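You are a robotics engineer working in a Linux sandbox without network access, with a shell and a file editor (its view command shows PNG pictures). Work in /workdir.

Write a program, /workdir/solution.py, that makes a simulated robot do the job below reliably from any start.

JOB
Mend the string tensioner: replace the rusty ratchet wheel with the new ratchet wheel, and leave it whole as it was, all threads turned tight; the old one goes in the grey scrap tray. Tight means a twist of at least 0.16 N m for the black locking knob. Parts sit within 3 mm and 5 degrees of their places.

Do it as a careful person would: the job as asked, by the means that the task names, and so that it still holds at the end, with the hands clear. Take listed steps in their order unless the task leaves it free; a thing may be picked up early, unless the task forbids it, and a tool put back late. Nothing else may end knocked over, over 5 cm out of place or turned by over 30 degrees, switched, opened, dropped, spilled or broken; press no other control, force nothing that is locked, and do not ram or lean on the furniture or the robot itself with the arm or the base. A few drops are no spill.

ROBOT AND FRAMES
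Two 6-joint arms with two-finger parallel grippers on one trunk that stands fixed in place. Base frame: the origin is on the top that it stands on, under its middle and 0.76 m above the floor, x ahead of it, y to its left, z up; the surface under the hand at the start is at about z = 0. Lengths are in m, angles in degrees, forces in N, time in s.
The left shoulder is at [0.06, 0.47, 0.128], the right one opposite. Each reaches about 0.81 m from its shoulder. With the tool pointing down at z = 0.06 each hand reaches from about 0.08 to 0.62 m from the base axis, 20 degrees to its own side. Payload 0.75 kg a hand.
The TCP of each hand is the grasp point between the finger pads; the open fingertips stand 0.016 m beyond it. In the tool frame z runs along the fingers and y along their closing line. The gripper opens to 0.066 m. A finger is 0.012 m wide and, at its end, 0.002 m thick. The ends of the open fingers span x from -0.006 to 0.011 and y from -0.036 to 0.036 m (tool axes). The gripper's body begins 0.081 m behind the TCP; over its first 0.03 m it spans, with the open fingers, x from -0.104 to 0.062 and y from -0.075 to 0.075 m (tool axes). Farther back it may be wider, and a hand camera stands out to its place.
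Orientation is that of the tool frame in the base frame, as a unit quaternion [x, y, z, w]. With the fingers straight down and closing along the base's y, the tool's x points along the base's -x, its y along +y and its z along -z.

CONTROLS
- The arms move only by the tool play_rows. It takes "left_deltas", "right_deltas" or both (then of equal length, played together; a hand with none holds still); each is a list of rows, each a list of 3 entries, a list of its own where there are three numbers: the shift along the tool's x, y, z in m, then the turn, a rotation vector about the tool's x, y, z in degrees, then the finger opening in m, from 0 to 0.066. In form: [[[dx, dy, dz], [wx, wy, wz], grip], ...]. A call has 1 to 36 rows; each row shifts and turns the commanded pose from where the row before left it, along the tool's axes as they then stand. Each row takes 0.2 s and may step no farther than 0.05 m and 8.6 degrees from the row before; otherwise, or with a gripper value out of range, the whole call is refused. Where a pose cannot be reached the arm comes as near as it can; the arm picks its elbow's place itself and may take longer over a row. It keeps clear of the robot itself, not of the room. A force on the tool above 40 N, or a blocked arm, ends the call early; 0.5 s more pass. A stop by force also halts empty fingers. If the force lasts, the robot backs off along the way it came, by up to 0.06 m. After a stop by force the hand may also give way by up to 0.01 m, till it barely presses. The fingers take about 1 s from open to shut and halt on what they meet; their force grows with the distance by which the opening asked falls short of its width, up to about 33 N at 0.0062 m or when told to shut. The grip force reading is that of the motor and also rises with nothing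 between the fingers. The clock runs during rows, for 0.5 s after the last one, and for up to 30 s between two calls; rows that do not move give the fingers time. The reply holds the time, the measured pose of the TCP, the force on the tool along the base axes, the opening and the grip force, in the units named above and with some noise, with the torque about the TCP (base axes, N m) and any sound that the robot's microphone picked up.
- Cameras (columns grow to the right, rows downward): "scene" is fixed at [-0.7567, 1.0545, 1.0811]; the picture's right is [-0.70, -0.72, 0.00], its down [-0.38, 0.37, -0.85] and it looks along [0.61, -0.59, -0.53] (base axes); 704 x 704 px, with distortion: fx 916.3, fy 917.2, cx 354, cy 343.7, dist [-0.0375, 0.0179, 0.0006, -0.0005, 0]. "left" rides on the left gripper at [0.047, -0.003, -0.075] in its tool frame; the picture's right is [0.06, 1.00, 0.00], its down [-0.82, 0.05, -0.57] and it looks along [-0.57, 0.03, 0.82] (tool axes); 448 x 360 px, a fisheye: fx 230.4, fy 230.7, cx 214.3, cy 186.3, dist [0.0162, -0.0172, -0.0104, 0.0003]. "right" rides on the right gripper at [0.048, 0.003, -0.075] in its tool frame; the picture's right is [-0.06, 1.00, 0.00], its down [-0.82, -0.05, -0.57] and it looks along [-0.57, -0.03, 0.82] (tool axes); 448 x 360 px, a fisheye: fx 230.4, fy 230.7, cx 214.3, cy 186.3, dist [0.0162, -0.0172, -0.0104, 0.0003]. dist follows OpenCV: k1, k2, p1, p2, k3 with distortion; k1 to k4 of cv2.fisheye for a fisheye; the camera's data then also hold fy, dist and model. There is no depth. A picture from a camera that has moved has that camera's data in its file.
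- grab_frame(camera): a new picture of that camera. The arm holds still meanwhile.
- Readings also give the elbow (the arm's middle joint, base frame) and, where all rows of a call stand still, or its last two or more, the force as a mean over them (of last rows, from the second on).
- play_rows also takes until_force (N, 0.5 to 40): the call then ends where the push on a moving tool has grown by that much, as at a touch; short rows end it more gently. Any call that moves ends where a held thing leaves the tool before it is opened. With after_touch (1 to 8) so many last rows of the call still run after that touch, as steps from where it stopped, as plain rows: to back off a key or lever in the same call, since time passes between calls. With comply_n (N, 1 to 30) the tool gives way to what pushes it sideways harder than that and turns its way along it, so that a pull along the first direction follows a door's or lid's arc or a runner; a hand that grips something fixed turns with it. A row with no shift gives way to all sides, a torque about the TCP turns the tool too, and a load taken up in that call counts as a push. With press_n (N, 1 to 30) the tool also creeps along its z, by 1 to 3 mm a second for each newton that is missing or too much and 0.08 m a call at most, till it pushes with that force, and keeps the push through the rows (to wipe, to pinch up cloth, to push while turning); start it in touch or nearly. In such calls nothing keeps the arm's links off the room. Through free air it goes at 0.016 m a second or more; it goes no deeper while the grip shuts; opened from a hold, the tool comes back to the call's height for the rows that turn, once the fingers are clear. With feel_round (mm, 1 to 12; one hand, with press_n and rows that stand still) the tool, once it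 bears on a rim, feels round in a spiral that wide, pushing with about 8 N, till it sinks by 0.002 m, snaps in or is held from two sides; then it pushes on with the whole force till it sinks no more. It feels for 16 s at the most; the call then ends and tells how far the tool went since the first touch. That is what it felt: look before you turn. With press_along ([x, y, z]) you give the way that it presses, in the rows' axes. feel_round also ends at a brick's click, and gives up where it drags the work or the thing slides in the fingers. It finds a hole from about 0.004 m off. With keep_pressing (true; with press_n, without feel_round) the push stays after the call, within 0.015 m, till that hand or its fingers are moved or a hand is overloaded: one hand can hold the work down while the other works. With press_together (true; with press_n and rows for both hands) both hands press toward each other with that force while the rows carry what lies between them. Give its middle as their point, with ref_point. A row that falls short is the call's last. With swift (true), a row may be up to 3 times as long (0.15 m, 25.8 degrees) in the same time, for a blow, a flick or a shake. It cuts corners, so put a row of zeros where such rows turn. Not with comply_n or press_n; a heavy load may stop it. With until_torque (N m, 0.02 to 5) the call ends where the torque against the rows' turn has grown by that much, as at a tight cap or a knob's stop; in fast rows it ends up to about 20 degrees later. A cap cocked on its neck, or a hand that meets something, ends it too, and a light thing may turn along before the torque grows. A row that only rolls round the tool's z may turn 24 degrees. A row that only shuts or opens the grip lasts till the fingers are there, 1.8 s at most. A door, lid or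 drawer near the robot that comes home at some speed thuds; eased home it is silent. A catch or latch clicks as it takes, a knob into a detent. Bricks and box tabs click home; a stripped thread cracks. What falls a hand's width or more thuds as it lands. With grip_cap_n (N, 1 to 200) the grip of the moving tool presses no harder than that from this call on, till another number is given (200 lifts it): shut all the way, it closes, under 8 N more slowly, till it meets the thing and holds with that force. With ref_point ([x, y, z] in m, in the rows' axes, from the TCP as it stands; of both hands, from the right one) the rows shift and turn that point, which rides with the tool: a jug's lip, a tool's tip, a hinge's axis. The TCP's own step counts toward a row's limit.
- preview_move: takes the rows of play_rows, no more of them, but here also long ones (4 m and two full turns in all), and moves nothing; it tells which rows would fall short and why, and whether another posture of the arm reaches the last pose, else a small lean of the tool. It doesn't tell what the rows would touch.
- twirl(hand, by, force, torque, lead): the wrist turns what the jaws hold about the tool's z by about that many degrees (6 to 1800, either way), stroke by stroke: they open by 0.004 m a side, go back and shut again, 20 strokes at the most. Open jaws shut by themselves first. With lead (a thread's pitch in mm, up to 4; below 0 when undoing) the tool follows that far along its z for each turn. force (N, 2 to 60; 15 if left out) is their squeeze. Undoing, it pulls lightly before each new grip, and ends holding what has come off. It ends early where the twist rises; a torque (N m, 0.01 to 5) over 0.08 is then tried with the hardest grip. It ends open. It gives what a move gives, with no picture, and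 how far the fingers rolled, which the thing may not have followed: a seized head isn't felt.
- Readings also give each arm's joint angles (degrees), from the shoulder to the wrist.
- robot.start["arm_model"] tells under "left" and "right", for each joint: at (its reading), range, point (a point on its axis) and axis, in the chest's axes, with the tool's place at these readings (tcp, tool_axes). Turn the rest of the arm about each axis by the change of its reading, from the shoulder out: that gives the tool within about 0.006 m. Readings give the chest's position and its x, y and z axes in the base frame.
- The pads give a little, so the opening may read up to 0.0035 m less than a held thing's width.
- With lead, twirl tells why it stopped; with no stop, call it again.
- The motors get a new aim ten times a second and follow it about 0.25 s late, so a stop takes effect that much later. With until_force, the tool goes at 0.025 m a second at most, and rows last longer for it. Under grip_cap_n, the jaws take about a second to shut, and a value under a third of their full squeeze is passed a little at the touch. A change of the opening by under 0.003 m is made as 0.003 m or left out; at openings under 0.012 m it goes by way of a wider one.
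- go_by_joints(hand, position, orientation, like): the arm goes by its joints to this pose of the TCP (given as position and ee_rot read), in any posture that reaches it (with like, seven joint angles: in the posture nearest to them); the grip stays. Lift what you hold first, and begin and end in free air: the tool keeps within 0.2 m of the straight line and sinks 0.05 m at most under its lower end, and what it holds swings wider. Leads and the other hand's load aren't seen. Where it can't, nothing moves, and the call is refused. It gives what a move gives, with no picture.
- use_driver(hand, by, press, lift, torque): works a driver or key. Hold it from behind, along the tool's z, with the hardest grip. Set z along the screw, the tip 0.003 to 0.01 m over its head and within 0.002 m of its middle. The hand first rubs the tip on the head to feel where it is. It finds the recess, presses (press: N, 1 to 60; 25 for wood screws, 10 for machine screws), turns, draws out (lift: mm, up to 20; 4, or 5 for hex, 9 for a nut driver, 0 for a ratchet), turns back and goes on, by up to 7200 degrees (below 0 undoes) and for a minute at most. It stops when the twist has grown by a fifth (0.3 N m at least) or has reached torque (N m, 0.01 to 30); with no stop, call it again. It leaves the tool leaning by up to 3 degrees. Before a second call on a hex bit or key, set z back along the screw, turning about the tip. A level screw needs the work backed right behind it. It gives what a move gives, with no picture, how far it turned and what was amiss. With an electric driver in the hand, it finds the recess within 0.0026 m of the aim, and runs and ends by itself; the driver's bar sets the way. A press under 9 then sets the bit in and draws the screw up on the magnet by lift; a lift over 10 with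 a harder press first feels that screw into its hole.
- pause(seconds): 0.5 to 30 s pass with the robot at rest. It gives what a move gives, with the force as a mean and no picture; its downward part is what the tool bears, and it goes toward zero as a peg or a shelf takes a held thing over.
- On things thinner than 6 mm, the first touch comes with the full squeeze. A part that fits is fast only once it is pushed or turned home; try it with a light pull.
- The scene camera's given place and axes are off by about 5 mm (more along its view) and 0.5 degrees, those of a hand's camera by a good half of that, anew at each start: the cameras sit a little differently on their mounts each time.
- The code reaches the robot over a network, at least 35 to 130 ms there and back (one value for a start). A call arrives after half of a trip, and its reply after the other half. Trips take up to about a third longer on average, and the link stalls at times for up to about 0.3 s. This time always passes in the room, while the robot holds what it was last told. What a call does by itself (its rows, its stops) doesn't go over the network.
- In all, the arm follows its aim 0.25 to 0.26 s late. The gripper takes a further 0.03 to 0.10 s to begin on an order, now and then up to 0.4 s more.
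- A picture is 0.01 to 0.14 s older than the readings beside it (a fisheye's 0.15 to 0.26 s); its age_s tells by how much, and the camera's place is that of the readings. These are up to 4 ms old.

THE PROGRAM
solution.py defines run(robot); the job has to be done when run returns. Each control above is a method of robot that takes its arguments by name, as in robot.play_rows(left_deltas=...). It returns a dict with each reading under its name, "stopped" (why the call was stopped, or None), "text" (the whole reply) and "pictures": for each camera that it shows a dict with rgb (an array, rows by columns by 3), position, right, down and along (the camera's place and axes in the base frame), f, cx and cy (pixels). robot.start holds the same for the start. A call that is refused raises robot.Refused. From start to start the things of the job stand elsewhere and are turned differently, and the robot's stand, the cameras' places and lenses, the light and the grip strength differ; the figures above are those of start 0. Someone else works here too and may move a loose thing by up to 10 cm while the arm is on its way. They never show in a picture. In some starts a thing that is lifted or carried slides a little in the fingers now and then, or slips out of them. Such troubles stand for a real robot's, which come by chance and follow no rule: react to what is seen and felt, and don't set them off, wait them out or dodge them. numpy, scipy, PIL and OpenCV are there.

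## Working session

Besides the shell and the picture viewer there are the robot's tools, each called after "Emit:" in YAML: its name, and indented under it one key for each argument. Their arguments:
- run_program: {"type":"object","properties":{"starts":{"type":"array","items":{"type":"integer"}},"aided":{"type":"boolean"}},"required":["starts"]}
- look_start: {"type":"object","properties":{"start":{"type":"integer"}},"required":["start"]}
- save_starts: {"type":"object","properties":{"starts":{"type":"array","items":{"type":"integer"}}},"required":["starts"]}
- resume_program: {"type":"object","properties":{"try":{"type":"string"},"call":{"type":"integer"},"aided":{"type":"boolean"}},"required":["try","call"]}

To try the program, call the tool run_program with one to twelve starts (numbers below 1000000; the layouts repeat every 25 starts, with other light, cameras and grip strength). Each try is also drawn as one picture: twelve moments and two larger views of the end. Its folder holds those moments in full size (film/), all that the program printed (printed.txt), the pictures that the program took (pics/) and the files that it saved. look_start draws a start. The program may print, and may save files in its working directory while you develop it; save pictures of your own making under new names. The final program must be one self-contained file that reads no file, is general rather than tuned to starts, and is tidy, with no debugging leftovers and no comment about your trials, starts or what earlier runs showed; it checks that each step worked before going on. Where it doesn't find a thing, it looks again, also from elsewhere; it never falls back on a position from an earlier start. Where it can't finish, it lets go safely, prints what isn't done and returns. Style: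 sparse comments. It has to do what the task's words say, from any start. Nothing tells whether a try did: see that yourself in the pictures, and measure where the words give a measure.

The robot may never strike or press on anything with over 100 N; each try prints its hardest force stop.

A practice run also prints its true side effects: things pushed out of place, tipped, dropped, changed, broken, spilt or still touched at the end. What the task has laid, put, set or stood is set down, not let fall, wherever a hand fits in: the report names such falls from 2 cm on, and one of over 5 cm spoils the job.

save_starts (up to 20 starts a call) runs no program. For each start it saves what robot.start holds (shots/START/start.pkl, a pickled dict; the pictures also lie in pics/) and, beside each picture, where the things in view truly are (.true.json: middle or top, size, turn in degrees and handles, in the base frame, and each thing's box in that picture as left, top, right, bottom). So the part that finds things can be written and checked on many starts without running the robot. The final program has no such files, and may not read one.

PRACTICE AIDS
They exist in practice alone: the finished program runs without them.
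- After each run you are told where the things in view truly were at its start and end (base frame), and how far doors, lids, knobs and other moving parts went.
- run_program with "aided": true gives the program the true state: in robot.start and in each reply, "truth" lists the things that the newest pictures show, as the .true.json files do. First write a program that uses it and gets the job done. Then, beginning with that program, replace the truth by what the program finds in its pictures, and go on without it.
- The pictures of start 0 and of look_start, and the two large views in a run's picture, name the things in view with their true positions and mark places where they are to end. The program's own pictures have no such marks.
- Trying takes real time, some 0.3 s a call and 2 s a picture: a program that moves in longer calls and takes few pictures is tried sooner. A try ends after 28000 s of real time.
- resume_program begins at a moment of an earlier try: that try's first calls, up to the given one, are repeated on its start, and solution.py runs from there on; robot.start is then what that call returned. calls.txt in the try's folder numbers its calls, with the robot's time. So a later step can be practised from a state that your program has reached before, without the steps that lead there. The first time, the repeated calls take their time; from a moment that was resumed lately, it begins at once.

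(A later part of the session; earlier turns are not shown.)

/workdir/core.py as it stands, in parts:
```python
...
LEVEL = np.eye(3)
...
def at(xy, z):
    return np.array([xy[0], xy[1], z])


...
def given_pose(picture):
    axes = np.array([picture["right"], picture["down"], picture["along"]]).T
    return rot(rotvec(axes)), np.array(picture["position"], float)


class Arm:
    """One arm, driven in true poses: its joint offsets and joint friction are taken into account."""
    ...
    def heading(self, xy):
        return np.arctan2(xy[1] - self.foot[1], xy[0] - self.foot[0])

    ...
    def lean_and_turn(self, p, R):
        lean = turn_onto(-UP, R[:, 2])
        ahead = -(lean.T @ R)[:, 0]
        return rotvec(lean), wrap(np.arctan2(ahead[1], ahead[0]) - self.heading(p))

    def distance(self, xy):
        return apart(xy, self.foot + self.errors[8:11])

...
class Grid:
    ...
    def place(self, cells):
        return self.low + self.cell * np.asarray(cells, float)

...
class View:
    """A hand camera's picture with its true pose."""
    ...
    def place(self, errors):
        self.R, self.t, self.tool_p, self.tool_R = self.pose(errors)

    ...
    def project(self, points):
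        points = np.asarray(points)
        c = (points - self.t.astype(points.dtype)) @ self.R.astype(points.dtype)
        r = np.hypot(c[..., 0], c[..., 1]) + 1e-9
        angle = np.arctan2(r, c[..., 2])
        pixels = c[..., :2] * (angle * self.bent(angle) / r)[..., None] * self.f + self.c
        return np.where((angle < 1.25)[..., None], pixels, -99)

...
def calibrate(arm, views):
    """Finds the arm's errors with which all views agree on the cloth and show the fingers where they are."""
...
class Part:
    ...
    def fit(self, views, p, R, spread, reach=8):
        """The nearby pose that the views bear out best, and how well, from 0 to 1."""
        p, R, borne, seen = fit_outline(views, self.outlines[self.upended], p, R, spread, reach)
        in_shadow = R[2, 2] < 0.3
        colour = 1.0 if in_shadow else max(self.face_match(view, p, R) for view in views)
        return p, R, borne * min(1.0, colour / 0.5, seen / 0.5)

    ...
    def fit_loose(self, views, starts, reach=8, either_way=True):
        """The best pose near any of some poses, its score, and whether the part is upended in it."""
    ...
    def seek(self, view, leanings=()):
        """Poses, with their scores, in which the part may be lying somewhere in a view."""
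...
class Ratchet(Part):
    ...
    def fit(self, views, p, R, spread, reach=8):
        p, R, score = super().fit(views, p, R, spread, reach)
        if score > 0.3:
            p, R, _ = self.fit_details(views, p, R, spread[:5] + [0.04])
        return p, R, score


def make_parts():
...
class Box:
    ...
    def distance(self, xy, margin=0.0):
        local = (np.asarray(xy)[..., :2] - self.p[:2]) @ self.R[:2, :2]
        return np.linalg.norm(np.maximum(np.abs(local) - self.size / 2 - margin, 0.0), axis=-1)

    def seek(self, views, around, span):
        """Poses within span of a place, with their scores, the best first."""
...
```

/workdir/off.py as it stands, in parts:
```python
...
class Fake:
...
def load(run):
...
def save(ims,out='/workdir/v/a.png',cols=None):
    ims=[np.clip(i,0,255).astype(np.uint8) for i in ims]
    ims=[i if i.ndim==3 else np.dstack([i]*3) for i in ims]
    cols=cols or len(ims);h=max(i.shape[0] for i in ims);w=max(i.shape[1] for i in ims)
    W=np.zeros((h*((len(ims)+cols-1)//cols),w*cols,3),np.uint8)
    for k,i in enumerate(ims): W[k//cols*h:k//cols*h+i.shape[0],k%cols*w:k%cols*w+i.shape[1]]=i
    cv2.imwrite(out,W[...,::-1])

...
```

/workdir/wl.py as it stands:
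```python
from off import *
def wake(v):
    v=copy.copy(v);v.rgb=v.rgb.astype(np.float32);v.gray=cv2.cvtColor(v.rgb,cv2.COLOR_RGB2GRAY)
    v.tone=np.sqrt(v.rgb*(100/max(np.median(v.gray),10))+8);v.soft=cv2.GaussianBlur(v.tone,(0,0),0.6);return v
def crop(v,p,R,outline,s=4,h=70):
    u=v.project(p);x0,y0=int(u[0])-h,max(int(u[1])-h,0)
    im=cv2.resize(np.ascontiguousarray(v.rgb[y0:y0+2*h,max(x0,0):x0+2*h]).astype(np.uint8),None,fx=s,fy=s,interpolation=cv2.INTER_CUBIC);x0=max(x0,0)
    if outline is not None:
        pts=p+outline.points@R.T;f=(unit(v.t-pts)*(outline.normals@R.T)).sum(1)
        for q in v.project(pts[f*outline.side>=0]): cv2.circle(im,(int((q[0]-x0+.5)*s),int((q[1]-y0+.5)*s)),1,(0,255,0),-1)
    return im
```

Emit:
run_program:
  starts: [112,113,114,115,116,117,118,119,120,121,122,123]

```text
start 112: the program ran to its end; ended at 682 s after 410 calls; force stops 0; side effects: none; picture: runs/041_start112/film.png
truly, at the start (base frame, m): tensioner base middle [0.195, -0.133, 0.061], turned -123.0 degrees; new ratchet wheel middle [0.151, 0.239, 0.016], turned -132.0 degrees; brass drum half middle [0.195, -0.133, 0.052], turned -123.0 degrees; blue drum half middle [0.195, -0.133, 0.066], turned -123.0 degrees; white nylon collar middle [0.195, -0.133, 0.081], turned -123.0 degrees; red hand wheel middle [0.195, -0.133, 0.098], turned -123.0 degrees; black locking knob middle [0.195, -0.133, 0.12], turned -123.0 degrees; rusty ratchet wheel middle [0.195, -0.133, 0.038], turned -123.0 degrees; winder scrap top [0.24, -0.352, 0.004], turned -77.0 degrees; string hook middle [0.303, 0.553, 0.006], turned 96.0 degrees; stringing awl middle [0.296, 0.617, 0.006], turned 70.0 degrees; grey scrap tray middle [0.24, -0.352,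 0.016], turned -77.0 degrees; purple racket string middle [0.54, 0.407, 0.001]; torn-off packet strip middle [0.514, 0.614, 0.0], its own corners [[0.563, 0.59, 0.0], [0.569, 0.608, 0.0], [0.465, 0.638, 0.0], [0.46, 0.62, 0.0]], 100% lying open; clipper lever middle [0.408, 0.722, 0.013], turned to -0.0 degrees (shut 0.0, open 16.0); nail clipper middle [0.409, 0.72, 0.005], turned 107.0 degrees
truly, at the end (base frame, m): tensioner base middle [0.194, -0.134, 0.061], turned -123.0 degrees; new ratchet wheel middle [0.195, -0.134, 0.038], turned -167.0 degrees; brass drum half middle [0.194, -0.134, 0.052], turned 110.0 degrees; blue drum half middle [0.195, -0.134, 0.066], turned -122.0 degrees; white nylon collar middle [0.195, -0.134, 0.081], turned -123.0 degrees; red hand wheel middle [0.194, -0.134, 0.098], turned -116.0 degrees; black locking knob middle [0.223, 0.019, 0.013], turned 132.0 degrees; rusty ratchet wheel middle [0.238, -0.352, 0.012], turned -161.0 degrees; winder scrap top [0.24, -0.352, 0.004], turned -77.0 degrees; spare part board middle [0.148, 0.209, 0.01], turned -70.0 degrees; tensioner leaflet middle [0.434, -0.091, 0.133], turned -91.0 degrees; string hook middle [0.303, 0.553, 0.006], turned 96.0 degrees; stringing awl middle [0.296, 0.617, 0.006], turned 70.0 degrees; grey scrap tray middle [0.24, -0.352, 0.016], turned -77.0 degrees; purple racket string middle [0.54, 0.407, 0.001]
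truly, parts that move: clipper lever turns from 0 (shut) to 16 (open) degrees: -0 at the start, -0 to -0 on the way, -0 at the end
Trying again: the brass drum half is not where it should be.
Trying again: the black locking knob is not where it should be.
Trying again: the black locking knob is held askew.
Trying again: the black locking knob is not where it should be.
Trying again: the right arm cannot reach [0.218 0.037 0.074].
Trying again: the right arm cannot reach [0.218 0.037 0.074].
Trying again: the right arm cannot reach [0.218 0.036 0.074].
Trying again: the right arm cannot reach [0.218 0.036 0.074].
Stopped, as the right arm cannot reach [0.218 0.036 0.074]. Not done: the knob is not tightened.

start 113: the program ran to its end; ended at 690 s after 390 calls; force stops 0; side effects: none; picture: runs/041_start113/film.png
truly, at the start (base frame, m): tensioner base middle [0.195, -0.065, 0.061], turned -109.0 degrees; new ratchet wheel middle [0.275, 0.186, 0.015], turned 0.0 degrees; brass drum half middle [0.195, -0.065, 0.052], turned -109.0 degrees; blue drum half middle [0.195, -0.065, 0.066], turned -109.0 degrees; white nylon collar middle [0.195, -0.065, 0.081], turned -109.0 degrees; red hand wheel middle [0.195, -0.065, 0.098], turned -109.0 degrees; black locking knob middle [0.195, -0.065, 0.12], turned -109.0 degrees; rusty ratchet wheel middle [0.195, -0.065, 0.038], turned -109.0 degrees; winder scrap top [0.367, -0.31, 0.004], turned -68.0 degrees; grey scrap tray middle [0.367, -0.31, 0.016], turned -68.0 degrees; string hook middle [0.453, 0.553, 0.006], turned 96.0 degrees; stringing awl middle [0.446, 0.617, 0.006], turned 70.0 degrees; tensioner leaflet middle [0.56, -0.119, 0.133], turned -88.0 degrees; clipper lever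 middle [0.558, 0.722, 0.013], turned to -0.0 degrees (shut 0.0, open 16.0); nail clipper middle [0.559, 0.72, 0.005], turned 107.0 degrees; purple racket string middle [0.69, 0.407, 0.001]
truly, at the end (base frame, m): tensioner base middle [0.195, -0.065, 0.061], turned -109.0 degrees; new ratchet wheel middle [0.196, -0.065, 0.038], turned -42.0 degrees; brass drum half middle [0.196, -0.065, 0.052], turned -109.0 degrees; blue drum half middle [0.196, -0.065, 0.066], turned -117.0 degrees; white nylon collar middle [0.196, -0.065, 0.081], turned -109.0 degrees; red hand wheel middle [0.196, -0.065, 0.098], turned -109.0 degrees; black locking knob middle [0.195, -0.065, 0.12], turned -132.0 degrees; rusty ratchet wheel middle [0.367, -0.31, 0.012], turned -158.0 degrees; winder scrap top [0.367, -0.31, 0.004], turned -68.0 degrees; grey scrap tray middle [0.367, -0.31, 0.016], turned -68.0 degrees; spare part board middle [0.308, 0.154, 0.01], turned -81.0 degrees; stringing awl middle [0.446, 0.617, 0.006], turned 70.0 degrees; string hook middle [0.453, 0.553, 0.006], turned 96.0 degrees; tensioner leaflet middle [0.56, -0.119, 0.133], turned -88.0 degrees
truly, parts that move: clipper lever turns from 0 (shut) to 16 (open) degrees: -0 at the start, -0 to -0 on the way, -0 at the end
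The tensioner is mended.

start 114: the program ran to its end; ended at 759 s after 408 calls; force stops 0; side effects: none; picture: runs/041_start114/film.png
truly, at the start (base frame, m): tensioner base middle [0.233, 0.03, 0.061], turned -97.0 degrees; new ratchet wheel middle [0.292, 0.231, 0.015], turned 58.0 degrees; brass drum half middle [0.233, 0.03, 0.052], turned -97.0 degrees; blue drum half middle [0.233, 0.03, 0.066], turned -97.0 degrees; white nylon collar middle [0.233, 0.03, 0.081], turned -97.0 degrees; red hand wheel middle [0.233, 0.03, 0.098], turned -97.0 degrees; black locking knob middle [0.233, 0.03, 0.12], turned -97.0 degrees; rusty ratchet wheel middle [0.233, 0.03, 0.038], turned -97.0 degrees; winder scrap top [0.292, -0.267, 0.004], turned -68.0 degrees; grey scrap tray middle [0.292, -0.267, 0.016], turned -68.0 degrees; tensioner leaflet middle [0.524, -0.068, 0.133], turned -90.0 degrees; spare part board middle [0.231, 0.243, 0.01], turned -55.0 degrees
truly, at the end (base frame, m): tensioner base middle [0.233, 0.03, 0.061], turned -97.0 degrees; new ratchet wheel middle [0.233, 0.03, 0.038], turned -16.0 degrees; brass drum half middle [0.233, 0.03, 0.052], turned -90.0 degrees; blue drum half middle [0.233, 0.03, 0.066], turned -104.0 degrees; white nylon collar middle [0.233, 0.03, 0.081], turned -95.0 degrees; red hand wheel middle [0.233, 0.03, 0.098], turned -96.0 degrees; black locking knob middle [0.233, 0.03, 0.12], turned -153.0 degrees; rusty ratchet wheel middle [0.292, -0.266, 0.012], turned -159.0 degrees; winder scrap top [0.292, -0.267, 0.004], turned -68.0 degrees; spare part board middle [0.231, 0.243, 0.01], turned -55.0 degrees; grey scrap tray middle [0.292, -0.267, 0.016], turned -68.0 degrees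; string hook middle [0.403, 0.603, 0.006], turned 96.0 degrees; stringing awl middle [0.396, 0.667, 0.006], turned 70.0 degrees
Trying again: the blue drum half is not where it should be.
The tensioner is mended.

start 115: the program ran to its end; ended at 721 s after 382 calls; force stops 0; side effects: none; picture: runs/041_start115/film.png
truly, at the start (base frame, m): tensioner base middle [0.183, 0.042, 0.061], turned -101.0 degrees; new ratchet wheel middle [0.143, 0.269, 0.013], turned 62.0 degrees; brass drum half middle [0.183, 0.042, 0.052], turned -101.0 degrees; blue drum half middle [0.183, 0.042, 0.066], turned -101.0 degrees; white nylon collar middle [0.183, 0.042, 0.081], turned -101.0 degrees; red hand wheel middle [0.183, 0.042, 0.098], turned -101.0 degrees; black locking knob middle [0.183, 0.042, 0.12], turned -101.0 degrees; rusty ratchet wheel middle [0.183, 0.042, 0.038], turned -101.0 degrees; winder scrap top [0.157, -0.296, 0.004], turned -109.0 degrees; tensioner leaflet middle [0.389, -0.145, 0.133], turned -88.0 degrees; purple racket string middle [0.49, 0.457, 0.001]; grey scrap tray middle [0.157, -0.296, 0.016], turned -109.0 degrees; string hook middle [0.253, 0.603, 0.006], turned 96.0 degrees; torn-off packet strip middle [0.465, 0.664, 0.0], its own corners [[0.514, 0.639, 0.0], [0.519, 0.658, 0.0], [0.415, 0.688, 0.0], [0.41, 0.67, 0.0]], 100% lying open; stringing awl middle [0.246, 0.667, 0.006], turned 70.0 degrees; green-grip racket middle [0.549, 0.344, 0.011], turned 86.0 degrees
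truly, at the end (base frame, m): tensioner base middle [0.182, 0.043, 0.061], turned -102.0 degrees; new ratchet wheel middle [0.182, 0.043, 0.038], turned 69.0 degrees; brass drum half middle [0.181, 0.043, 0.052], turned -102.0 degrees; blue drum half middle [0.182, 0.043, 0.066], turned -102.0 degrees; white nylon collar middle [0.182, 0.043, 0.081], turned -102.0 degrees; red hand wheel middle [0.182, 0.043, 0.098], turned -102.0 degrees; black locking knob middle [0.182, 0.043, 0.12], turned -156.0 degrees; rusty ratchet wheel middle [0.157, -0.294, 0.012], turned 161.0 degrees; winder scrap top [0.157, -0.296, 0.004], turned -109.0 degrees; grey scrap tray middle [0.157, -0.296, 0.016], turned -109.0 degrees; spare part board middle [0.105, 0.223, 0.01], turned -107.0 degrees; tensioner leaflet middle [0.389, -0.145, 0.133], turned -88.0 degrees; string hook middle [0.253, 0.603, 0.006], turned 96.0 degrees; stringing awl middle [0.246, 0.667, 0.006], turned 70.0 degrees; purple racket string middle [0.49, 0.457, 0.001]; green-grip racket middle [0.549, 0.344, 0.011], turned 86.0 degrees
Trying again: the new ratchet wheel is held askew.
The tensioner is mended.

start 116: the program ran to its end; ended at 677 s after 400 calls; force stops 0; side effects: none; picture: runs/041_start116/film.png
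truly, at the start (base frame, m): tensioner base middle [0.166, -0.082, 0.061], turned -118.0 degrees; new ratchet wheel middle [0.238, 0.144, 0.016], turned -15.0 degrees; brass drum half middle [0.166, -0.082, 0.052], turned -118.0 degrees; blue drum half middle [0.166, -0.082, 0.066], turned -118.0 degrees; white nylon collar middle [0.166, -0.082, 0.081], turned -118.0 degrees; red hand wheel middle [0.166, -0.082, 0.098], turned -118.0 degrees; black locking knob middle [0.166, -0.082, 0.12], turned -118.0 degrees; rusty ratchet wheel middle [0.166, -0.082, 0.038], turned -118.0 degrees; winder scrap top [0.231, -0.394, 0.004], turned -117.0 degrees; grey scrap tray middle [0.231, -0.394, 0.016], turned -117.0 degrees; string hook middle [0.353, 0.553, 0.006], turned 96.0 degrees; stringing awl middle [0.346, 0.617, 0.006], turned 70.0 degrees; tensioner leaflet middle [0.455, -0.209, 0.133], turned -89.0 degrees; purple racket string middle [0.59, 0.407, 0.001]; torn-off packet strip middle [0.565, 0.614, 0.0], its own corners [[0.614, 0.589, 0.0], [0.619, 0.608, 0.0], [0.515, 0.638, 0.0], [0.51, 0.62, 0.0]], 100% lying open
truly, at the end (base frame, m): tensioner base middle [0.167, -0.084, 0.061], turned -119.0 degrees; new ratchet wheel middle [0.167, -0.084, 0.038], turned 30.0 degrees; brass drum half middle [0.166, -0.083, 0.052], turned -118.0 degrees; blue drum half middle [0.167, -0.083, 0.066], turned -119.0 degrees; white nylon collar middle [0.167, -0.083, 0.081], turned -118.0 degrees; red hand wheel middle [0.167, -0.084, 0.098], turned -118.0 degrees; black locking knob middle [0.167, -0.084, 0.12], turned 171.0 degrees; rusty ratchet wheel middle [0.23, -0.393, 0.012], turned 153.0 degrees; winder scrap top [0.231, -0.394, 0.004], turned -117.0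 degrees; grey scrap tray middle [0.231, -0.394, 0.016], turned -117.0 degrees; spare part board middle [0.205, 0.154, 0.01], turned -69.0 degrees; string hook middle [0.353, 0.553, 0.006], turned 96.0 degrees; tensioner leaflet middle [0.455, -0.209, 0.133], turned -89.0 degrees; stringing awl middle [0.346, 0.617, 0.006], turned 70.0 degrees; purple racket string middle [0.59, 0.407, 0.001]
The tensioner is mended.

start 117: the program ran to its end; ended at 720 s after 398 calls; force stops 0; side effects: none; picture: runs/041_start117/film.png
truly, at the start (base frame, m): tensioner base middle [0.306, -0.106, 0.061], turned -128.0 degrees; new ratchet wheel middle [0.295, 0.156, 0.014], turned 71.0 degrees; brass drum half middle [0.306, -0.106, 0.052], turned -128.0 degrees; blue drum half middle [0.306, -0.106, 0.066], turned -128.0 degrees; white nylon collar middle [0.306, -0.106, 0.081], turned -128.0 degrees; red hand wheel middle [0.306, -0.106, 0.098], turned -128.0 degrees; black locking knob middle [0.306, -0.106, 0.12], turned -128.0 degrees; rusty ratchet wheel middle [0.306, -0.106, 0.038], turned -128.0 degrees; winder scrap top [0.334, -0.359, 0.004], turned -99.0 degrees; stringing awl middle [0.446, 0.617, 0.006], turned 70.0 degrees; string hook middle [0.453, 0.553, 0.006], turned 96.0 degrees; grey scrap tray middle [0.334, -0.359, 0.016], turned -99.0 degrees; spare part board middle [0.265, 0.198, 0.01], turned -63.0 degrees
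truly, at the end (base frame, m): tensioner base middle [0.306, -0.106, 0.061], turned -128.0 degrees; new ratchet wheel middle [0.307, -0.106, 0.038], turned 78.0 degrees; brass drum half middle [0.306, -0.106, 0.052], turned -122.0 degrees; blue drum half middle [0.307, -0.106, 0.066], turned -129.0 degrees; white nylon collar middle [0.306, -0.106, 0.081], turned -129.0 degrees; red hand wheel middle [0.307, -0.106, 0.098], turned -129.0 degrees; black locking knob middle [0.306, -0.106, 0.12], turned -146.0 degrees; rusty ratchet wheel middle [0.335, -0.358, 0.012], turned 172.0 degrees; winder scrap top [0.334, -0.359, 0.004], turned -99.0 degrees; grey scrap tray middle [0.334, -0.359, 0.016], turned -99.0 degrees; spare part board middle [0.265, 0.198, 0.01], turned -63.0 degrees; stringing awl middle [0.446, 0.617, 0.006], turned 70.0 degrees; string hook middle [0.453, 0.553, 0.006], turned 96.0 degrees
The tensioner is mended.

start 118: the program ran to its end; ended at 714 s after 393 calls; force stops 0; side effects: none; picture: runs/041_start118/film.png
truly, at the start (base frame, m): tensioner base middle [0.219, -0.142, 0.061], turned -87.0 degrees; new ratchet wheel middle [0.286, 0.18, 0.015], turned 177.0 degrees; brass drum half middle [0.219, -0.142, 0.052], turned -87.0 degrees; blue drum half middle [0.219, -0.142, 0.066], turned -87.0 degrees; white nylon collar middle [0.219, -0.142, 0.081], turned -87.0 degrees; red hand wheel middle [0.219, -0.142, 0.098], turned -87.0 degrees; black locking knob middle [0.219, -0.142, 0.12], turned -87.0 degrees; rusty ratchet wheel middle [0.219, -0.142, 0.038], turned -87.0 degrees; winder scrap top [0.348, -0.333, 0.004], turned -83.0 degrees; string hook middle [0.403, 0.553, 0.006], turned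 96.0 degrees; grey scrap tray middle [0.348, -0.333, 0.016], turned -83.0 degrees; stringing awl middle [0.396, 0.617, 0.006], turned 70.0 degrees; tensioner leaflet middle [0.538, -0.195, 0.133], turned -88.0 degrees; purple racket string middle [0.64, 0.407, 0.001]; torn-off packet strip middle [0.614, 0.614, 0.0], its own corners [[0.663, 0.59, 0.0], [0.669, 0.608, 0.0], [0.565, 0.638, 0.0], [0.56, 0.62, 0.0]], 100% lying open; clipper lever middle [0.508, 0.722, 0.013], turned to -0.0 degrees (shut 0.0, open 16.0)
truly, at the end (base frame, m): tensioner base middle [0.219, -0.142, 0.061], turned -87.0 degrees; new ratchet wheel middle [0.219, -0.143, 0.038], turned 167.0 degrees; brass drum half middle [0.22, -0.143, 0.052], turned -87.0 degrees; blue drum half middle [0.22, -0.142, 0.066], turned -88.0 degrees; white nylon collar middle [0.22, -0.142, 0.081], turned -88.0 degrees; red hand wheel middle [0.219, -0.142, 0.098], turned -88.0 degrees; black locking knob middle [0.219, -0.142, 0.12], turned -95.0 degrees; rusty ratchet wheel middle [0.347, -0.332, 0.012], turned -174.0 degrees; winder scrap top [0.348, -0.333, 0.004], turned -83.0 degrees; spare part board middle [0.252, 0.226, 0.01], turned -104.0 degrees; grey scrap tray middle [0.348, -0.333, 0.016], turned -83.0 degrees; tensioner leaflet middle [0.538, -0.195, 0.133], turned -88.0 degrees
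truly, parts that move: clipper lever turns from 0 (shut) to 16 (open) degrees: -0 at the start, -0 to -0 on the way, -0 at the end
The tensioner is mended.

start 119: the program ran to its end; ended at 699 s after 391 calls; force stops 0; side effects: none; picture: runs/041_start119/film.png
truly, at the start (base frame, m): tensioner base middle [0.237, 0.041, 0.061], turned -56.0 degrees; new ratchet wheel middle [0.275, 0.28, 0.016], turned 35.0 degrees; brass drum half middle [0.237, 0.041, 0.052], turned -56.0 degrees; blue drum half middle [0.237, 0.041, 0.066], turned -56.0 degrees; white nylon collar middle [0.237, 0.041, 0.081], turned -56.0 degrees; red hand wheel middle [0.237, 0.041, 0.098], turned -56.0 degrees; black locking knob middle [0.237, 0.041, 0.12], turned -56.0 degrees; rusty ratchet wheel middle [0.237, 0.041, 0.038], turned -56.0 degrees; winder scrap top [0.293, -0.277, 0.004], turned -62.0 degrees; grey scrap tray middle [0.293, -0.277, 0.016], turned -62.0 degrees; tensioner leaflet middle [0.513, -0.025, 0.133], turned -88.0 degrees; spare part board middle [0.257, 0.247, 0.01], turned -90.0 degrees
truly, at the end (base frame, m): tensioner base middle [0.237, 0.041, 0.061], turned -56.0 degrees; new ratchet wheel middle [0.237, 0.042, 0.038], turned 64.0 degrees; brass drum half middle [0.237, 0.042, 0.052], turned -57.0 degrees; blue drum half middle [0.237, 0.042, 0.066], turned -71.0 degrees; white nylon collar middle [0.237, 0.042, 0.081], turned -58.0 degrees; red hand wheel middle [0.237, 0.042, 0.098], turned -49.0 degrees; black locking knob middle [0.237, 0.041, 0.12], turned -94.0 degrees; rusty ratchet wheel middle [0.292, -0.275, 0.012], turned -152.0 degrees; winder scrap top [0.293, -0.277, 0.004], turned -62.0 degrees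; grey scrap tray middle [0.293, -0.277, 0.016], turned -62.0 degrees; spare part board middle [0.256, 0.247, 0.01], turned -90.0 degrees; string hook middle [0.403, 0.603, 0.006], turned 96.0 degrees; stringing awl middle [0.396, 0.667, 0.006], turned 70.0 degrees
The tensioner is mended.

start 120: the program ran to its end; ended at 641 s after 354 calls; force stops 0; side effects: none; picture: runs/041_start120/film.png
truly, at the start (base frame, m): tensioner base middle [0.219, -0.024, 0.061], turned -42.0 degrees; new ratchet wheel middle [0.242, 0.274, 0.015], turned 38.0 degrees; brass drum half middle [0.219, -0.024, 0.052], turned -42.0 degrees; blue drum half middle [0.219, -0.024, 0.066], turned -42.0 degrees; white nylon collar middle [0.219, -0.024, 0.081], turned -42.0 degrees; red hand wheel middle [0.219, -0.024, 0.098], turned -42.0 degrees; black locking knob middle [0.219, -0.024, 0.12], turned -42.0 degrees; rusty ratchet wheel middle [0.219, -0.024, 0.038], turned -42.0 degrees; winder scrap top [0.32, -0.33, 0.004], turned -72.0 degrees; grey scrap tray middle [0.32, -0.33, 0.016], turned -72.0 degrees; string hook middle [0.403, 0.603, 0.006], turned 96.0 degrees; stringing awl middle [0.396, 0.667, 0.006], turned 70.0 degrees; tensioner leaflet middle [0.542, -0.142, 0.133], turned -80.0 degrees; purple racket string middle [0.64, 0.457, 0.001]; spare part board middle [0.264, 0.231, 0.01], turned -87.0 degrees; torn-off packet strip middle [0.614, 0.664, 0.0], its own corners [[0.663, 0.64, 0.0], [0.669, 0.658, 0.0], [0.565, 0.688, 0.0], [0.56, 0.67, 0.0]], 100% lying open
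truly, at the end (base frame, m): tensioner base middle [0.219, -0.024, 0.061], turned -42.0 degrees; new ratchet wheel middle [0.219, -0.025, 0.038], turned 57.0 degrees; brass drum half middle [0.219, -0.025, 0.052], turned -43.0 degrees; blue drum half middle [0.219, -0.024, 0.066], turned -45.0 degrees; white nylon collar middle [0.219, -0.025, 0.081], turned -63.0 degrees; red hand wheel middle [0.219, -0.025, 0.098], turned -43.0 degrees; black locking knob middle [0.219, -0.024, 0.12], turned 1.0 degrees; rusty ratchet wheel middle [0.319, -0.328, 0.012], turned -164.0 degrees; winder scrap top [0.32, -0.33, 0.004], turned -72.0 degrees; grey scrap tray middle [0.32, -0.33, 0.016], turned -72.0 degrees; spare part board middle [0.264, 0.231, 0.01], turned -87.0 degrees; tensioner leaflet middle [0.542, -0.142, 0.133], turned -80.0 degrees
The tensioner is mended.

start 121: the program ran to its end; ended at 634 s after 364 calls; force stops 0; side effects: none; picture: runs/041_start121/film.png
truly, at the start (base frame, m): tensioner base middle [0.197, -0.03, 0.061], turned -113.0 degrees; new ratchet wheel middle [0.208, 0.231, 0.015], turned -77.0 degrees; brass drum half middle [0.197, -0.03, 0.052], turned -113.0 degrees; blue drum half middle [0.197, -0.03, 0.066], turned -113.0 degrees; white nylon collar middle [0.197, -0.03, 0.081], turned -113.0 degrees; red hand wheel middle [0.197, -0.03, 0.098], turned -113.0 degrees; black locking knob middle [0.197, -0.03, 0.12], turned -113.0 degrees; rusty ratchet wheel middle [0.197, -0.03, 0.038], turned -113.0 degrees; winder scrap top [0.298, -0.289, 0.004], turned -68.0 degrees; grey scrap tray middle [0.298, -0.289, 0.016], turned -68.0 degrees; string hook middle [0.403, 0.603, 0.006], turned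 96.0 degrees; stringing awl middle [0.396, 0.667, 0.006], turned 70.0 degrees; purple racket string middle [0.64, 0.457, 0.001]; spare part board middle [0.23, 0.272, 0.01], turned -93.0 degrees; torn-off packet strip middle [0.614, 0.664, 0.0], its own corners [[0.663, 0.64, 0.0], [0.669, 0.658, 0.0], [0.565, 0.688, 0.0], [0.56, 0.67, 0.0]], 100% lying open; clipper lever middle [0.508, 0.772, 0.013], turned to -0.0 degrees (shut 0.0, open 16.0)
truly, at the end (base frame, m): tensioner base middle [0.197, -0.03, 0.061], turned -113.0 degrees; new ratchet wheel middle [0.197, -0.03, 0.038], turned -68.0 degrees; brass drum half middle [0.197, -0.03, 0.052], turned -113.0 degrees; blue drum half middle [0.197, -0.03, 0.066], turned -113.0 degrees; white nylon collar middle [0.197, -0.03, 0.081], turned -113.0 degrees; red hand wheel middle [0.197, -0.031, 0.098], turned -113.0 degrees; black locking knob middle [0.197, -0.03, 0.12], turned -138.0 degrees; rusty ratchet wheel middle [0.298, -0.289, 0.012], turned -158.0 degrees; winder scrap top [0.298, -0.289, 0.004], turned -68.0 degrees; spare part board middle [0.23, 0.273, 0.01], turned -93.0 degrees; grey scrap tray middle [0.298, -0.289, 0.016], turned -68.0 degrees; string hook middle [0.403, 0.603, 0.006], turned 96.0 degrees
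truly, parts that move: clipper lever turns from 0 (shut) to 16 (open) degrees: -0 at the start, -0 to -0 on the way, -0 at the end
The tensioner is mended.

start 122: the program ran to its end; ended at 779 s after 405 calls; force stops 0; side effects: none; picture: runs/041_start122/film.png
truly, at the start (base frame, m): tensioner base middle [0.148, -0.068, 0.061], turned -79.0 degrees; new ratchet wheel middle [0.198, 0.281, 0.016], turned -96.0 degrees; brass drum half middle [0.148, -0.068, 0.052], turned -79.0 degrees; blue drum half middle [0.148, -0.068, 0.066], turned -79.0 degrees; white nylon collar middle [0.148, -0.068, 0.081], turned -79.0 degrees; red hand wheel middle [0.148, -0.068, 0.098], turned -79.0 degrees; black locking knob middle [0.148, -0.068, 0.12], turned -79.0 degrees; rusty ratchet wheel middle [0.148, -0.068, 0.038], turned -79.0 degrees; winder scrap top [0.215, -0.284, 0.004], turned -71.0 degrees; grey scrap tray middle [0.215, -0.284, 0.016], turned -71.0 degrees; string hook middle [0.303, 0.603, 0.006], turned 96.0 degrees; stringing awl middle [0.296, 0.667, 0.006], turned 70.0 degrees; tensioner leaflet middle [0.422, -0.142, 0.133], turned -86.0 degrees; spare part board middle [0.157, 0.276, 0.01], turned -71.0 degrees; purple racket string middle [0.54, 0.457, 0.001]; torn-off packet strip middle [0.514, 0.664, 0.0], its own corners [[0.563, 0.64, 0.0], [0.569, 0.658, 0.0], [0.465, 0.688, 0.0], [0.46, 0.67, 0.0]], 100% lying open
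truly, at the end (base frame, m): tensioner base middle [0.148, -0.068, 0.061], turned -79.0 degrees; new ratchet wheel middle [0.148, -0.068, 0.038], turned 34.0 degrees; brass drum half middle [0.149, -0.067, 0.052], turned -75.0 degrees; blue drum half middle [0.148, -0.067, 0.066], turned -79.0 degrees; white nylon collar middle [0.148, -0.067, 0.081], turned -94.0 degrees; red hand wheel middle [0.148, -0.067, 0.098], turned -87.0 degrees; black locking knob middle [0.148, -0.068, 0.12], turned -80.0 degrees; rusty ratchet wheel middle [0.215, -0.284, 0.012], turned -161.0 degrees; winder scrap top [0.215, -0.284, 0.004], turned -71.0 degrees; grey scrap tray middle [0.215, -0.284, 0.016], turned -71.0 degrees; spare part board middle [0.157, 0.276, 0.01], turned -71.0 degrees; string hook middle [0.303, 0.603, 0.006], turned 96.0 degrees; tensioner leaflet middle [0.422, -0.142, 0.133], turned -86.0 degrees; stringing awl middle [0.296, 0.667, 0.006], turned 70.0 degrees; purple racket string middle [0.54, 0.457, 0.001]
The tensioner is mended.

start 123: the program ran to its end; ended at 682 s after 375 calls; force stops 0; side effects: none; picture: runs/041_start123/film.png
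truly, at the start (base frame, m): tensioner base middle [0.244, -0.08, 0.061], turned -165.0 degrees; new ratchet wheel middle [0.292, 0.233, 0.015], turned 13.0 degrees; brass drum half middle [0.244, -0.08, 0.052], turned -165.0 degrees; blue drum half middle [0.244, -0.08, 0.066], turned -165.0 degrees; white nylon collar middle [0.244, -0.08, 0.081], turned -165.0 degrees; red hand wheel middle [0.244, -0.08, 0.098], turned -165.0 degrees; black locking knob middle [0.244, -0.08, 0.12], turned -165.0 degrees; rusty ratchet wheel middle [0.244, -0.08, 0.038], turned -165.0 degrees; winder scrap top [0.312, -0.276, 0.004], turned -75.0 degrees; string hook middle [0.403, 0.603, 0.006], turned 96.0 degrees; stringing awl middle [0.396, 0.667, 0.006], turned 70.0 degrees; grey scrap tray middle [0.312, -0.276, 0.016], turned -75.0 degrees; purple racket string middle [0.64, 0.457, 0.001]; spare part board middle [0.256, 0.262, 0.01], turned -83.0 degrees; torn-off packet strip middle [0.614, 0.664, 0.0], its own corners [[0.663, 0.64, 0.0], [0.669, 0.658, 0.0], [0.565, 0.688, 0.0], [0.56, 0.67, 0.0]], 100% lying open; clipper lever middle [0.508, 0.772, 0.013], turned to -0.0 degrees (shut 0.0, open 16.0)
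truly, at the end (base frame, m): tensioner base middle [0.244, -0.08, 0.061], turned -165.0 degrees; new ratchet wheel middle [0.244, -0.08, 0.038], turned -73.0 degrees; brass drum half middle [0.245, -0.08, 0.052], turned -165.0 degrees; blue drum half middle [0.244, -0.08, 0.066], turned -164.0 degrees; white nylon collar middle [0.244, -0.08, 0.081], turned -161.0 degrees; red hand wheel middle [0.244, -0.08, 0.098], turned -164.0 degrees; black locking knob middle [0.244, -0.08, 0.12], turned 121.0 degrees; rusty ratchet wheel middle [0.312, -0.275, 0.012], turned -164.0 degrees; winder scrap top [0.312, -0.276, 0.004], turned -75.0 degrees; spare part board middle [0.256, 0.262, 0.01], turned -83.0 degrees; grey scrap tray middle [0.312, -0.276, 0.016], turned -75.0 degrees; string hook middle [0.403, 0.603, 0.006], turned 96.0 degrees; stringing awl middle [0.396, 0.667, 0.006], turned 70.0 degrees; tensioner leaflet middle [0.542, -0.125, 0.133], turned -88.0 degrees
truly, parts that move: clipper lever turns from 0 (shut) to 16 (open) degrees: -0 at the start, -0 to -0 on the way, -0 at the end
The tensioner is mended.
```

```bash
cd /workdir; tail -75 runs/041_start112/calls.txt | awk '{printf "%s:%s:%s ", $1,$2,substr($4,1,2)}'; echo; ls runs/041_start112/pics/*.png | tail -22 | xargs -n1 basename | tr '\n' ' '; python3 - <<'EOF'
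import glob,cv2,numpy as np
from off import save
f=sorted(glob.glob('/workdir/runs/041_start112/pics/*.png'))[-20:]
ims=[cv2.putText(cv2.resize(cv2.imread(x),None,fx=.75,fy=.75)[...,::-1].copy(),x[-13:-4],(5,18),0,.6,(255,255,255),2) for x in f]
save(ims,cols=5)
EOF
```

```text
336:579.3:pl 337:579.4:gr 338:580.6:pl 339:581.4:go 340:582.8:pl 341:584.3:pl 342:585.7:pl 343:587.3:pl 344:587.3:gr 345:590.3:pl 346:591.1:go 347:591.1:gr 348:592.3:pl 349:597.1:pl 350:597.8:go 351:597.9:gr 352:602.9:pl 353:603.6:go 354:603.7:gr 355:608.6:pl 356:609.4:go 357:609.5:gr 358:616.1:pl 359:616.9:go 360:616.9:gr 361:620.9:pl 362:621.7:go 363:621.7:gr 364:624.3:pl 365:625.1:go 366:625.2:pr 367:627.2:pl 368:628.0:go 369:628.0:gr 370:629.4:pl 371:632.0:pl 372:632.0:gr 373:633.6:pl 374:635.0:pl 375:636.5:pl 376:638.1:pl 377:641.2:pl 378:642.0:go 379:642.0:gr 380:643.4:pl 381:645.2:pl 382:645.9:go 383:647.3:pl 384:648.3:pl 385:649.1:go 386:650.5:pl 387:651.5:pl 388:652.3:go 389:653.6:pl 390:654.8:pl 391:660.0:pl 392:660.7:go 393:660.8:gr 394:662.4:pl 395:663.5:pl 396:664.3:go 397:665.6:pl 398:668.0:pl 399:668.7:go 400:670.1:pl 401:671.7:pl 402:673.2:pl 403:673.3:gr 404:674.5:pl 405:675.8:pl 406:677.0:pl 407:678.2:pl 408:679.4:pl 409:680.5:pl 410:681.7:pl 
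337_right.png 342_right.png 348_right.png 351_right.png 359_right.png 362_right.png 365_right.png 368_right.png 374_right.png 381_right.png 388_right.png 391_right.png 395_right.png 398_right.png 402_right.png 405_right.png 408_right.png 414_right.png 417_right.png 425_right.png 439_right.png 449_right.png 
```

View /workdir/v/a.png

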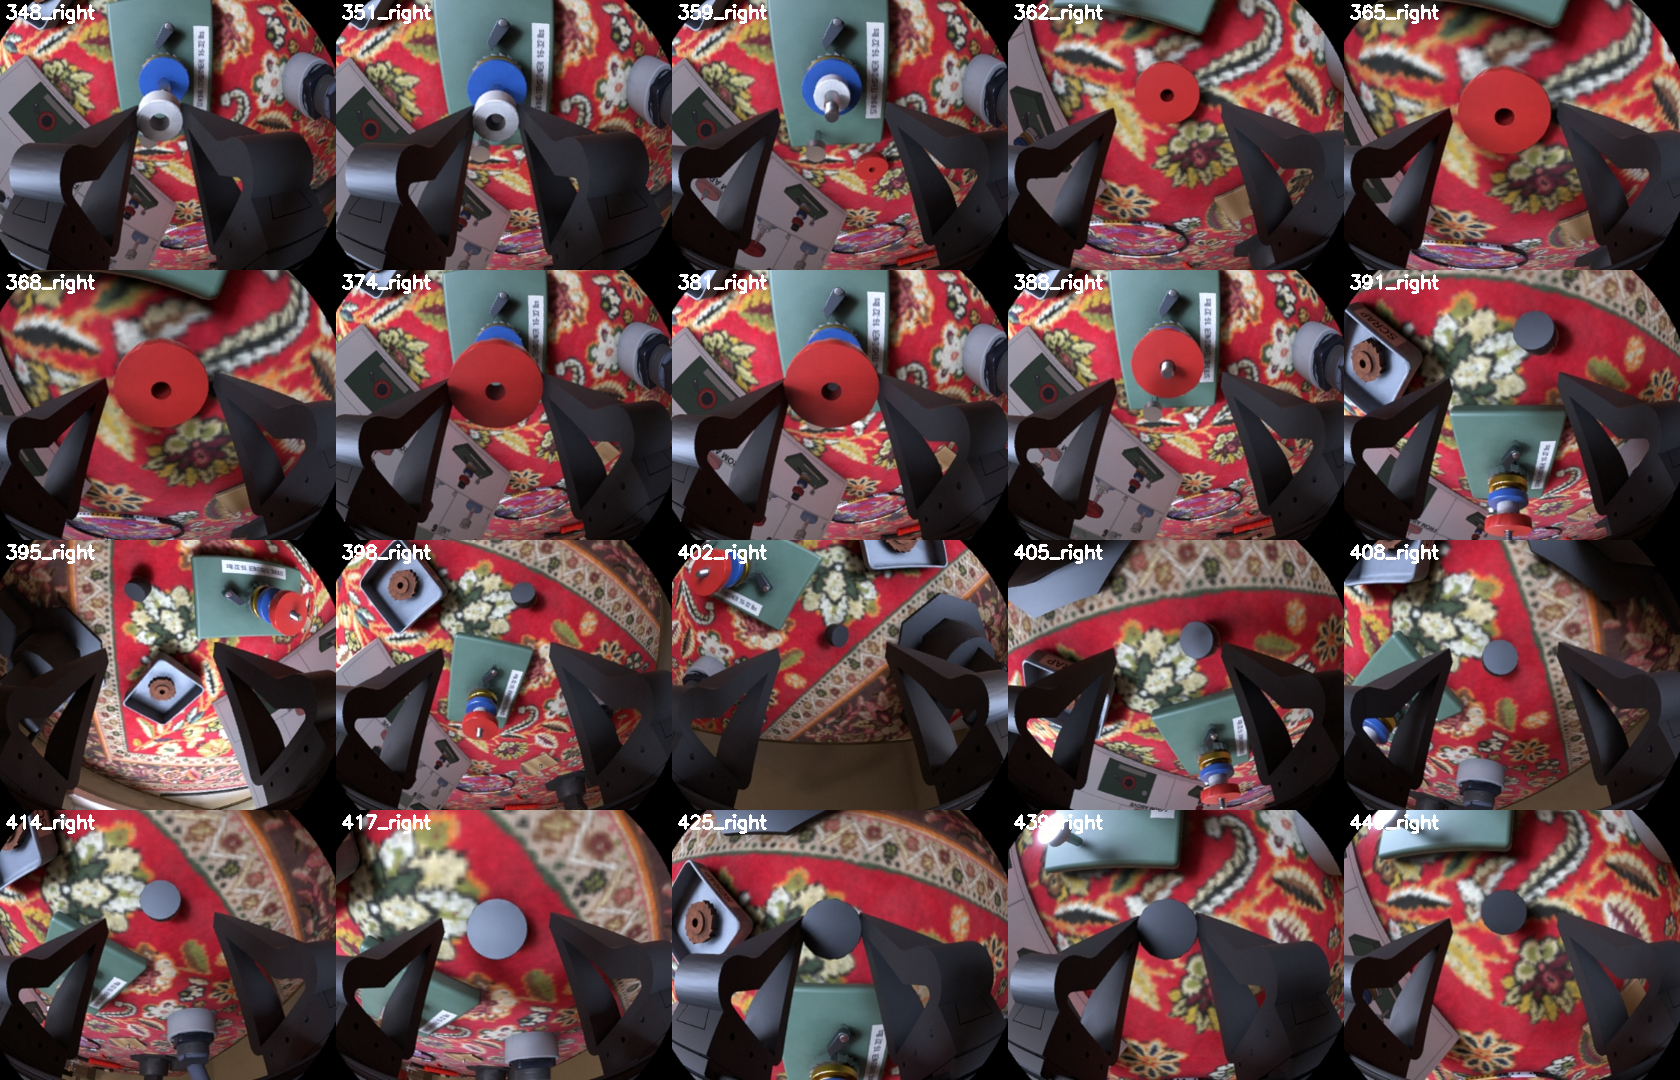

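Emit:
save_starts:
  starts: [112]

```text
shots/112: start.pkl, pics/000_scene.true.json, pics/000_right.true.json, pics/000_left.true.json
```

```bash
cd /workdir && cat runs/041_start112/pics/449_right.json | cut -c1-700; echo; cat > pr.py <<'EOF'
"""Views of an unaided run, from its pictures alone."""
from off import *
import json,os
def pic_views(run,start):
    st=pickle.load(open(f'shots/{start}/start.pkl','rb'))
    arms={h:Arm(Fake(st),h) for h in ('left','right')};V=[]
    for f in sorted(glob.glob(f'runs/{run}/pics/*.png')):
        n,h=os.path.basename(f)[:-4].split('_')
        if h=='scene' or int(n)==0: continue
        j=json.load(open(f[:-4]+'.json'));j=j.get('camera',j) if isinstance(j.get('camera'),dict) else j
        p=dict(st['pictures'][h]);p.update({k:j[k] for k in ('position','right','down','along')});p['rgb']=cv2.imread(f)[...,::-1]
        a=arms[h];R,t=given_pose(p);tool=R@a.eye_R.T;tp=t-tool@a.eye_t
        q=a.q0.copy();q[0]+=a.heading(tp)-a.heading(a.p0);q[5]=q[5]-a.lean_and_turn(tp,tool)[1]*np.sign(a.axes[5]@a.R0[:,2]);a.q=q
        v=View(p,a);v.n=int(n);V.append(v)
    for h in arms: calibrate(arms[h],[v for v in V if v.arm is arms[h]][:9])
    for v in V: v.place(v.arm.errors)
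    return arms,V
EOF
cat > an72.py <<'EOF'
from pr import *
arms,V=pic_views('041_start112',112);knob=make_parts()[-1];a=arms['right']
for v in V:
    if v.n>=391:
        lean,turn=a.lean_and_turn(v.tool_p,v.tool_R)
        f=knob.seek(v)
        print(v.n,v.tool_p*1000,'back',-v.tool_R[:2,2],'turn %.0f'%np.degrees(turn),'dist %.3f'%a.distance(v.tool_p),[((p*1000).round(1),round(s,2),round(float(np.degrees(np.arccos(R[2,2]))))) for p,R,s in f[:1]])
EOF
python3 an72.py
```

```text
{"position": [0.2124, 0.0158, 0.1464], "right": [-0.8735, 0.4771, -0.097], "down": [0.4297, 0.8492, 0.3068], "along": [0.2288, 0.2262, -0.9468], "f": 230.4, "cx": 214.3, "cy": 186.3, "fy": 230.7, "dist": [0.0162, -0.0172, -0.0104, 0.0003], "model": "fisheye", "age_s": 0.195}

391 [ 113.98 -253.63   80.61] back [-0.  0.] turn -15 dist 0.223 [(array([  80.2, -265.5,   27.1]), np.float32(0.38), 15)]
395 [ 119.6  -254.82  182.34] back [ 0. -0.] turn -110 dist 0.223 [(array([ -39.4, -454.5,   44. ]), 0.26, 5)]
398 [ 120.57 -253.45  179.83] back [0.   0.01] turn 0 dist 0.225 [(array([  81.1, -263.9,   34.9]), np.float32(0.43), 6)]
402 [ 119.81 -253.56  180.99] back [-0. -0.] turn 110 dist 0.225 [(array([  87. , -259.8,   39.4]), np.float32(0.47), 17)]
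405 [  88.26 -290.3    88.19] back [-0.  0.] turn -40 dist 0.182 [(array([  80.3, -267.3,   25.2]), np.float32(0.36), 20)]
408 [  89.08 -290.36   88.22] back [-0. -0.] turn 40 dist 0.182 [(array([  80.4, -265.5,   24.2]), np.float32(0.35), 21)]
414 [  79.13 -270.67   80.88] back [-0.01 -0.15] turn 14 dist 0.200 [(array([  79.8, -265.8,   24.8]), np.float32(0.36), 20)]
417 [  80.24 -262.61   30.04] back [-0.01 -0.15] turn 14 dist 0.208 [(array([  80.2, -267.1,   26.9]), np.float32(0.31), 26)]
425 [ 114.3  -251.47   75.56] back [0.21 0.38] turn -14 dist 0.225 [(array([ 211.1, -383.7,   44.8]), 0.4, 9)]
439 [213.36  23.67  61.88] back [0.12 0.28] turn -7 dist 0.517 [(array([210.3,  20. ,  47.8]), np.float32(0.22), 5)]
449 [217.84  37.19  61.62] back [0.12 0.27] turn -7 dist 0.531 [(array([213.5,  26.9,  28.1]), np.float32(0.64), 10)]
```

```bash
cd /workdir && cat > an73.py <<'EOF'
from pr import *
from wl import crop
arms,V=pic_views('041_start112',112);knob=make_parts()[-1];a=arms['right']
W={v.n:v for v in V};A=[];B=[];C=[]
for n in (391,405,408,414,417):
    v=W[n];p,R,s=knob.seek(v)[0];v.rgb=np.clip(255*(v.rgb/255)**.6,0,255)
    q,Q,s2=knob.fit([v],at(p,.025),LEVEL,[.003,.003,.001,0,0,0])
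    p,R,s=knob.fit([v],p,R,[.003,.003,.001,.1,.1,0])
    print(n,p*1000,R[:2,2],'%.2f'%s,'| level',q*1000,'%.2f'%s2)
    A.append(crop(v,p,R,None,3,55));B.append(crop(v,p,R,knob.outlines[0],3,55));C.append(crop(v,q,Q,knob.outlines[0],3,55))
r=knob.fit_loose([W[405],W[408]],[(at(p,.025),LEVEL)],10);print(r[0]*1000,r[1][:2,2],r[2])
save(A+B+C,cols=5)
EOF
python3 an73.py
```

```text
391 [  80.18 -265.45   27.21] [-0.02  0.28] 0.61 | level [  80.03 -264.3    25.54] 0.43
405 [  80.1  -267.32   25.4 ] [-0.08 -0.34] 0.57 | level [  80.87 -266.11   25.19] 0.27
408 [  80.24 -265.3    23.94] [ 0.21 -0.32] 0.82 | level [  79.04 -264.04   25.05] 0.44
414 [  79.85 -265.64   24.64] [-0.   -0.35] 0.82 | level [  79.7  -267.09   25.58] 0.37
417 [  80.13 -266.81   26.73] [ 0.04 -0.44] 0.76 | level [  80.24 -267.71   24.39] 0.27
[  79.85 -265.52   23.58] [ 0.02 -0.43] 0.5682954976893851
```

View /workdir/v/a.png

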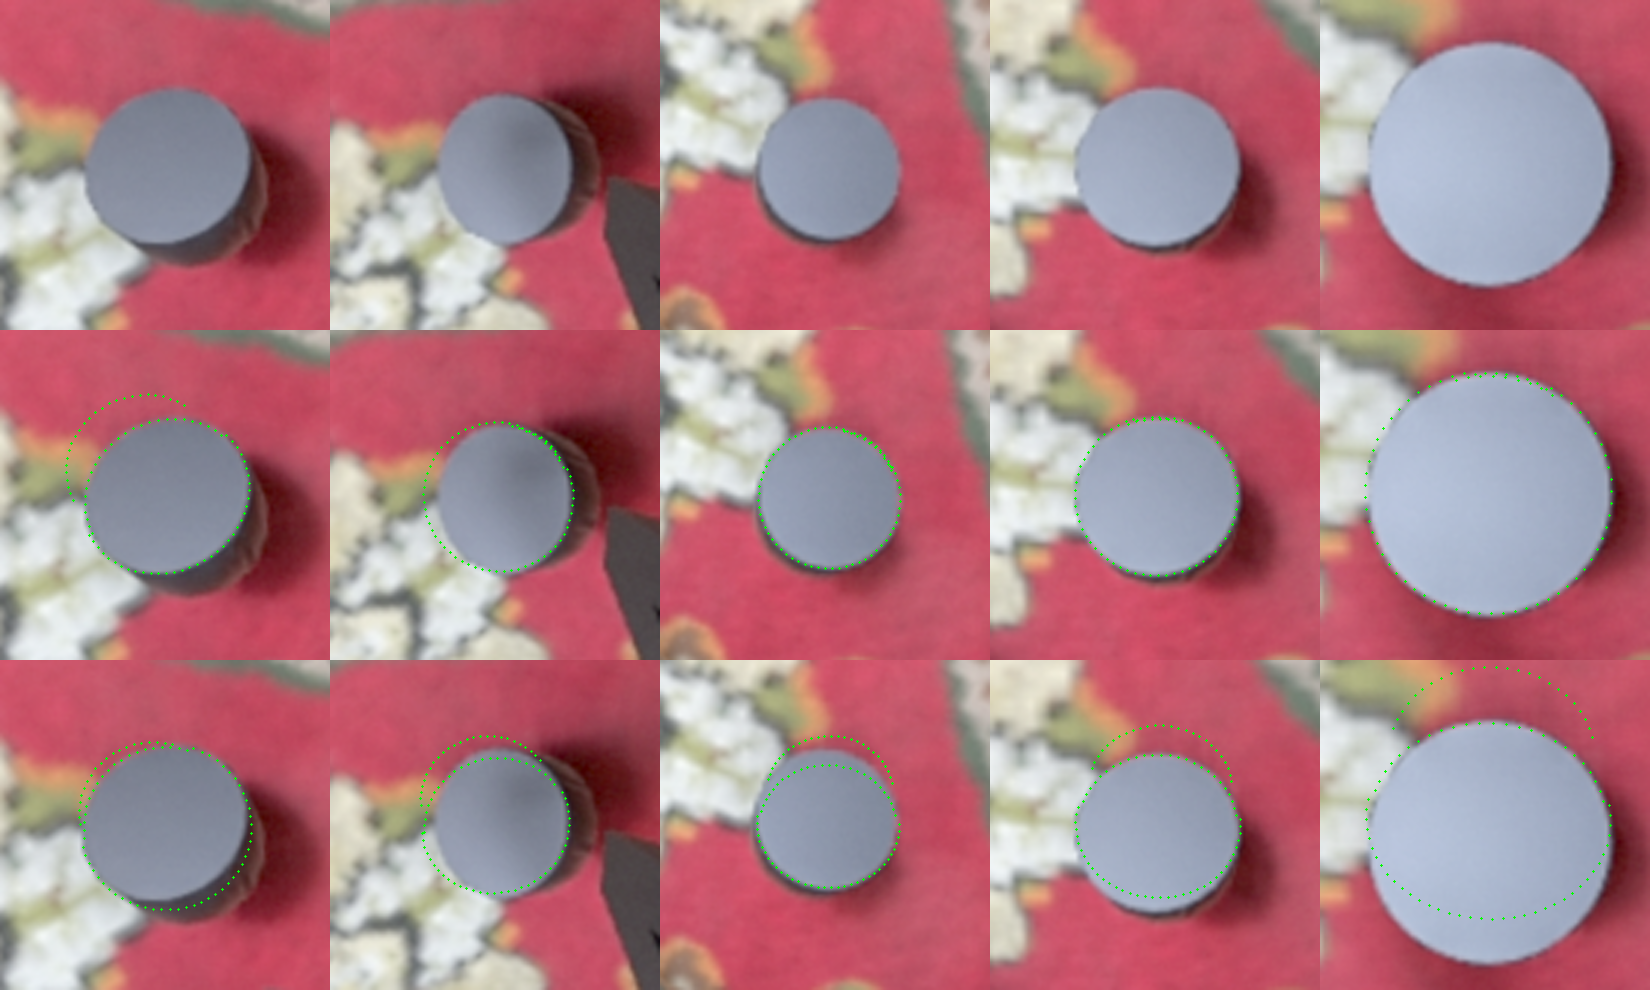

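```bash
cd /workdir && cat > an74.py <<'EOF'
from pr import *
arms,V=pic_views('041_start112',112);knob=make_parts()[-1]
P=np.array([.1,-.26,.02]);ims=[]
for v in V:
    if v.arm.side!='right' or v.n<95 or v.n>392: continue
    u=v.project(P)
    if 20<u[0]<430 and 10<u[1]<350 and v.free[int(u[1]),int(u[0])]:
        im=np.clip(255*(v.rgb/255)**.7,0,255).astype(np.uint8).copy();cv2.circle(im,(int(u[0]),int(u[1])),3,(0,255,0),-1)
        ims.append(cv2.putText(cv2.resize(im,None,fx=.7,fy=.7),str(v.n),(5,18),0,.6,(255,255,255),2))
print(len(ims));save(ims[:25],cols=5)
EOF
python3 an74.py
```

```text
9
```

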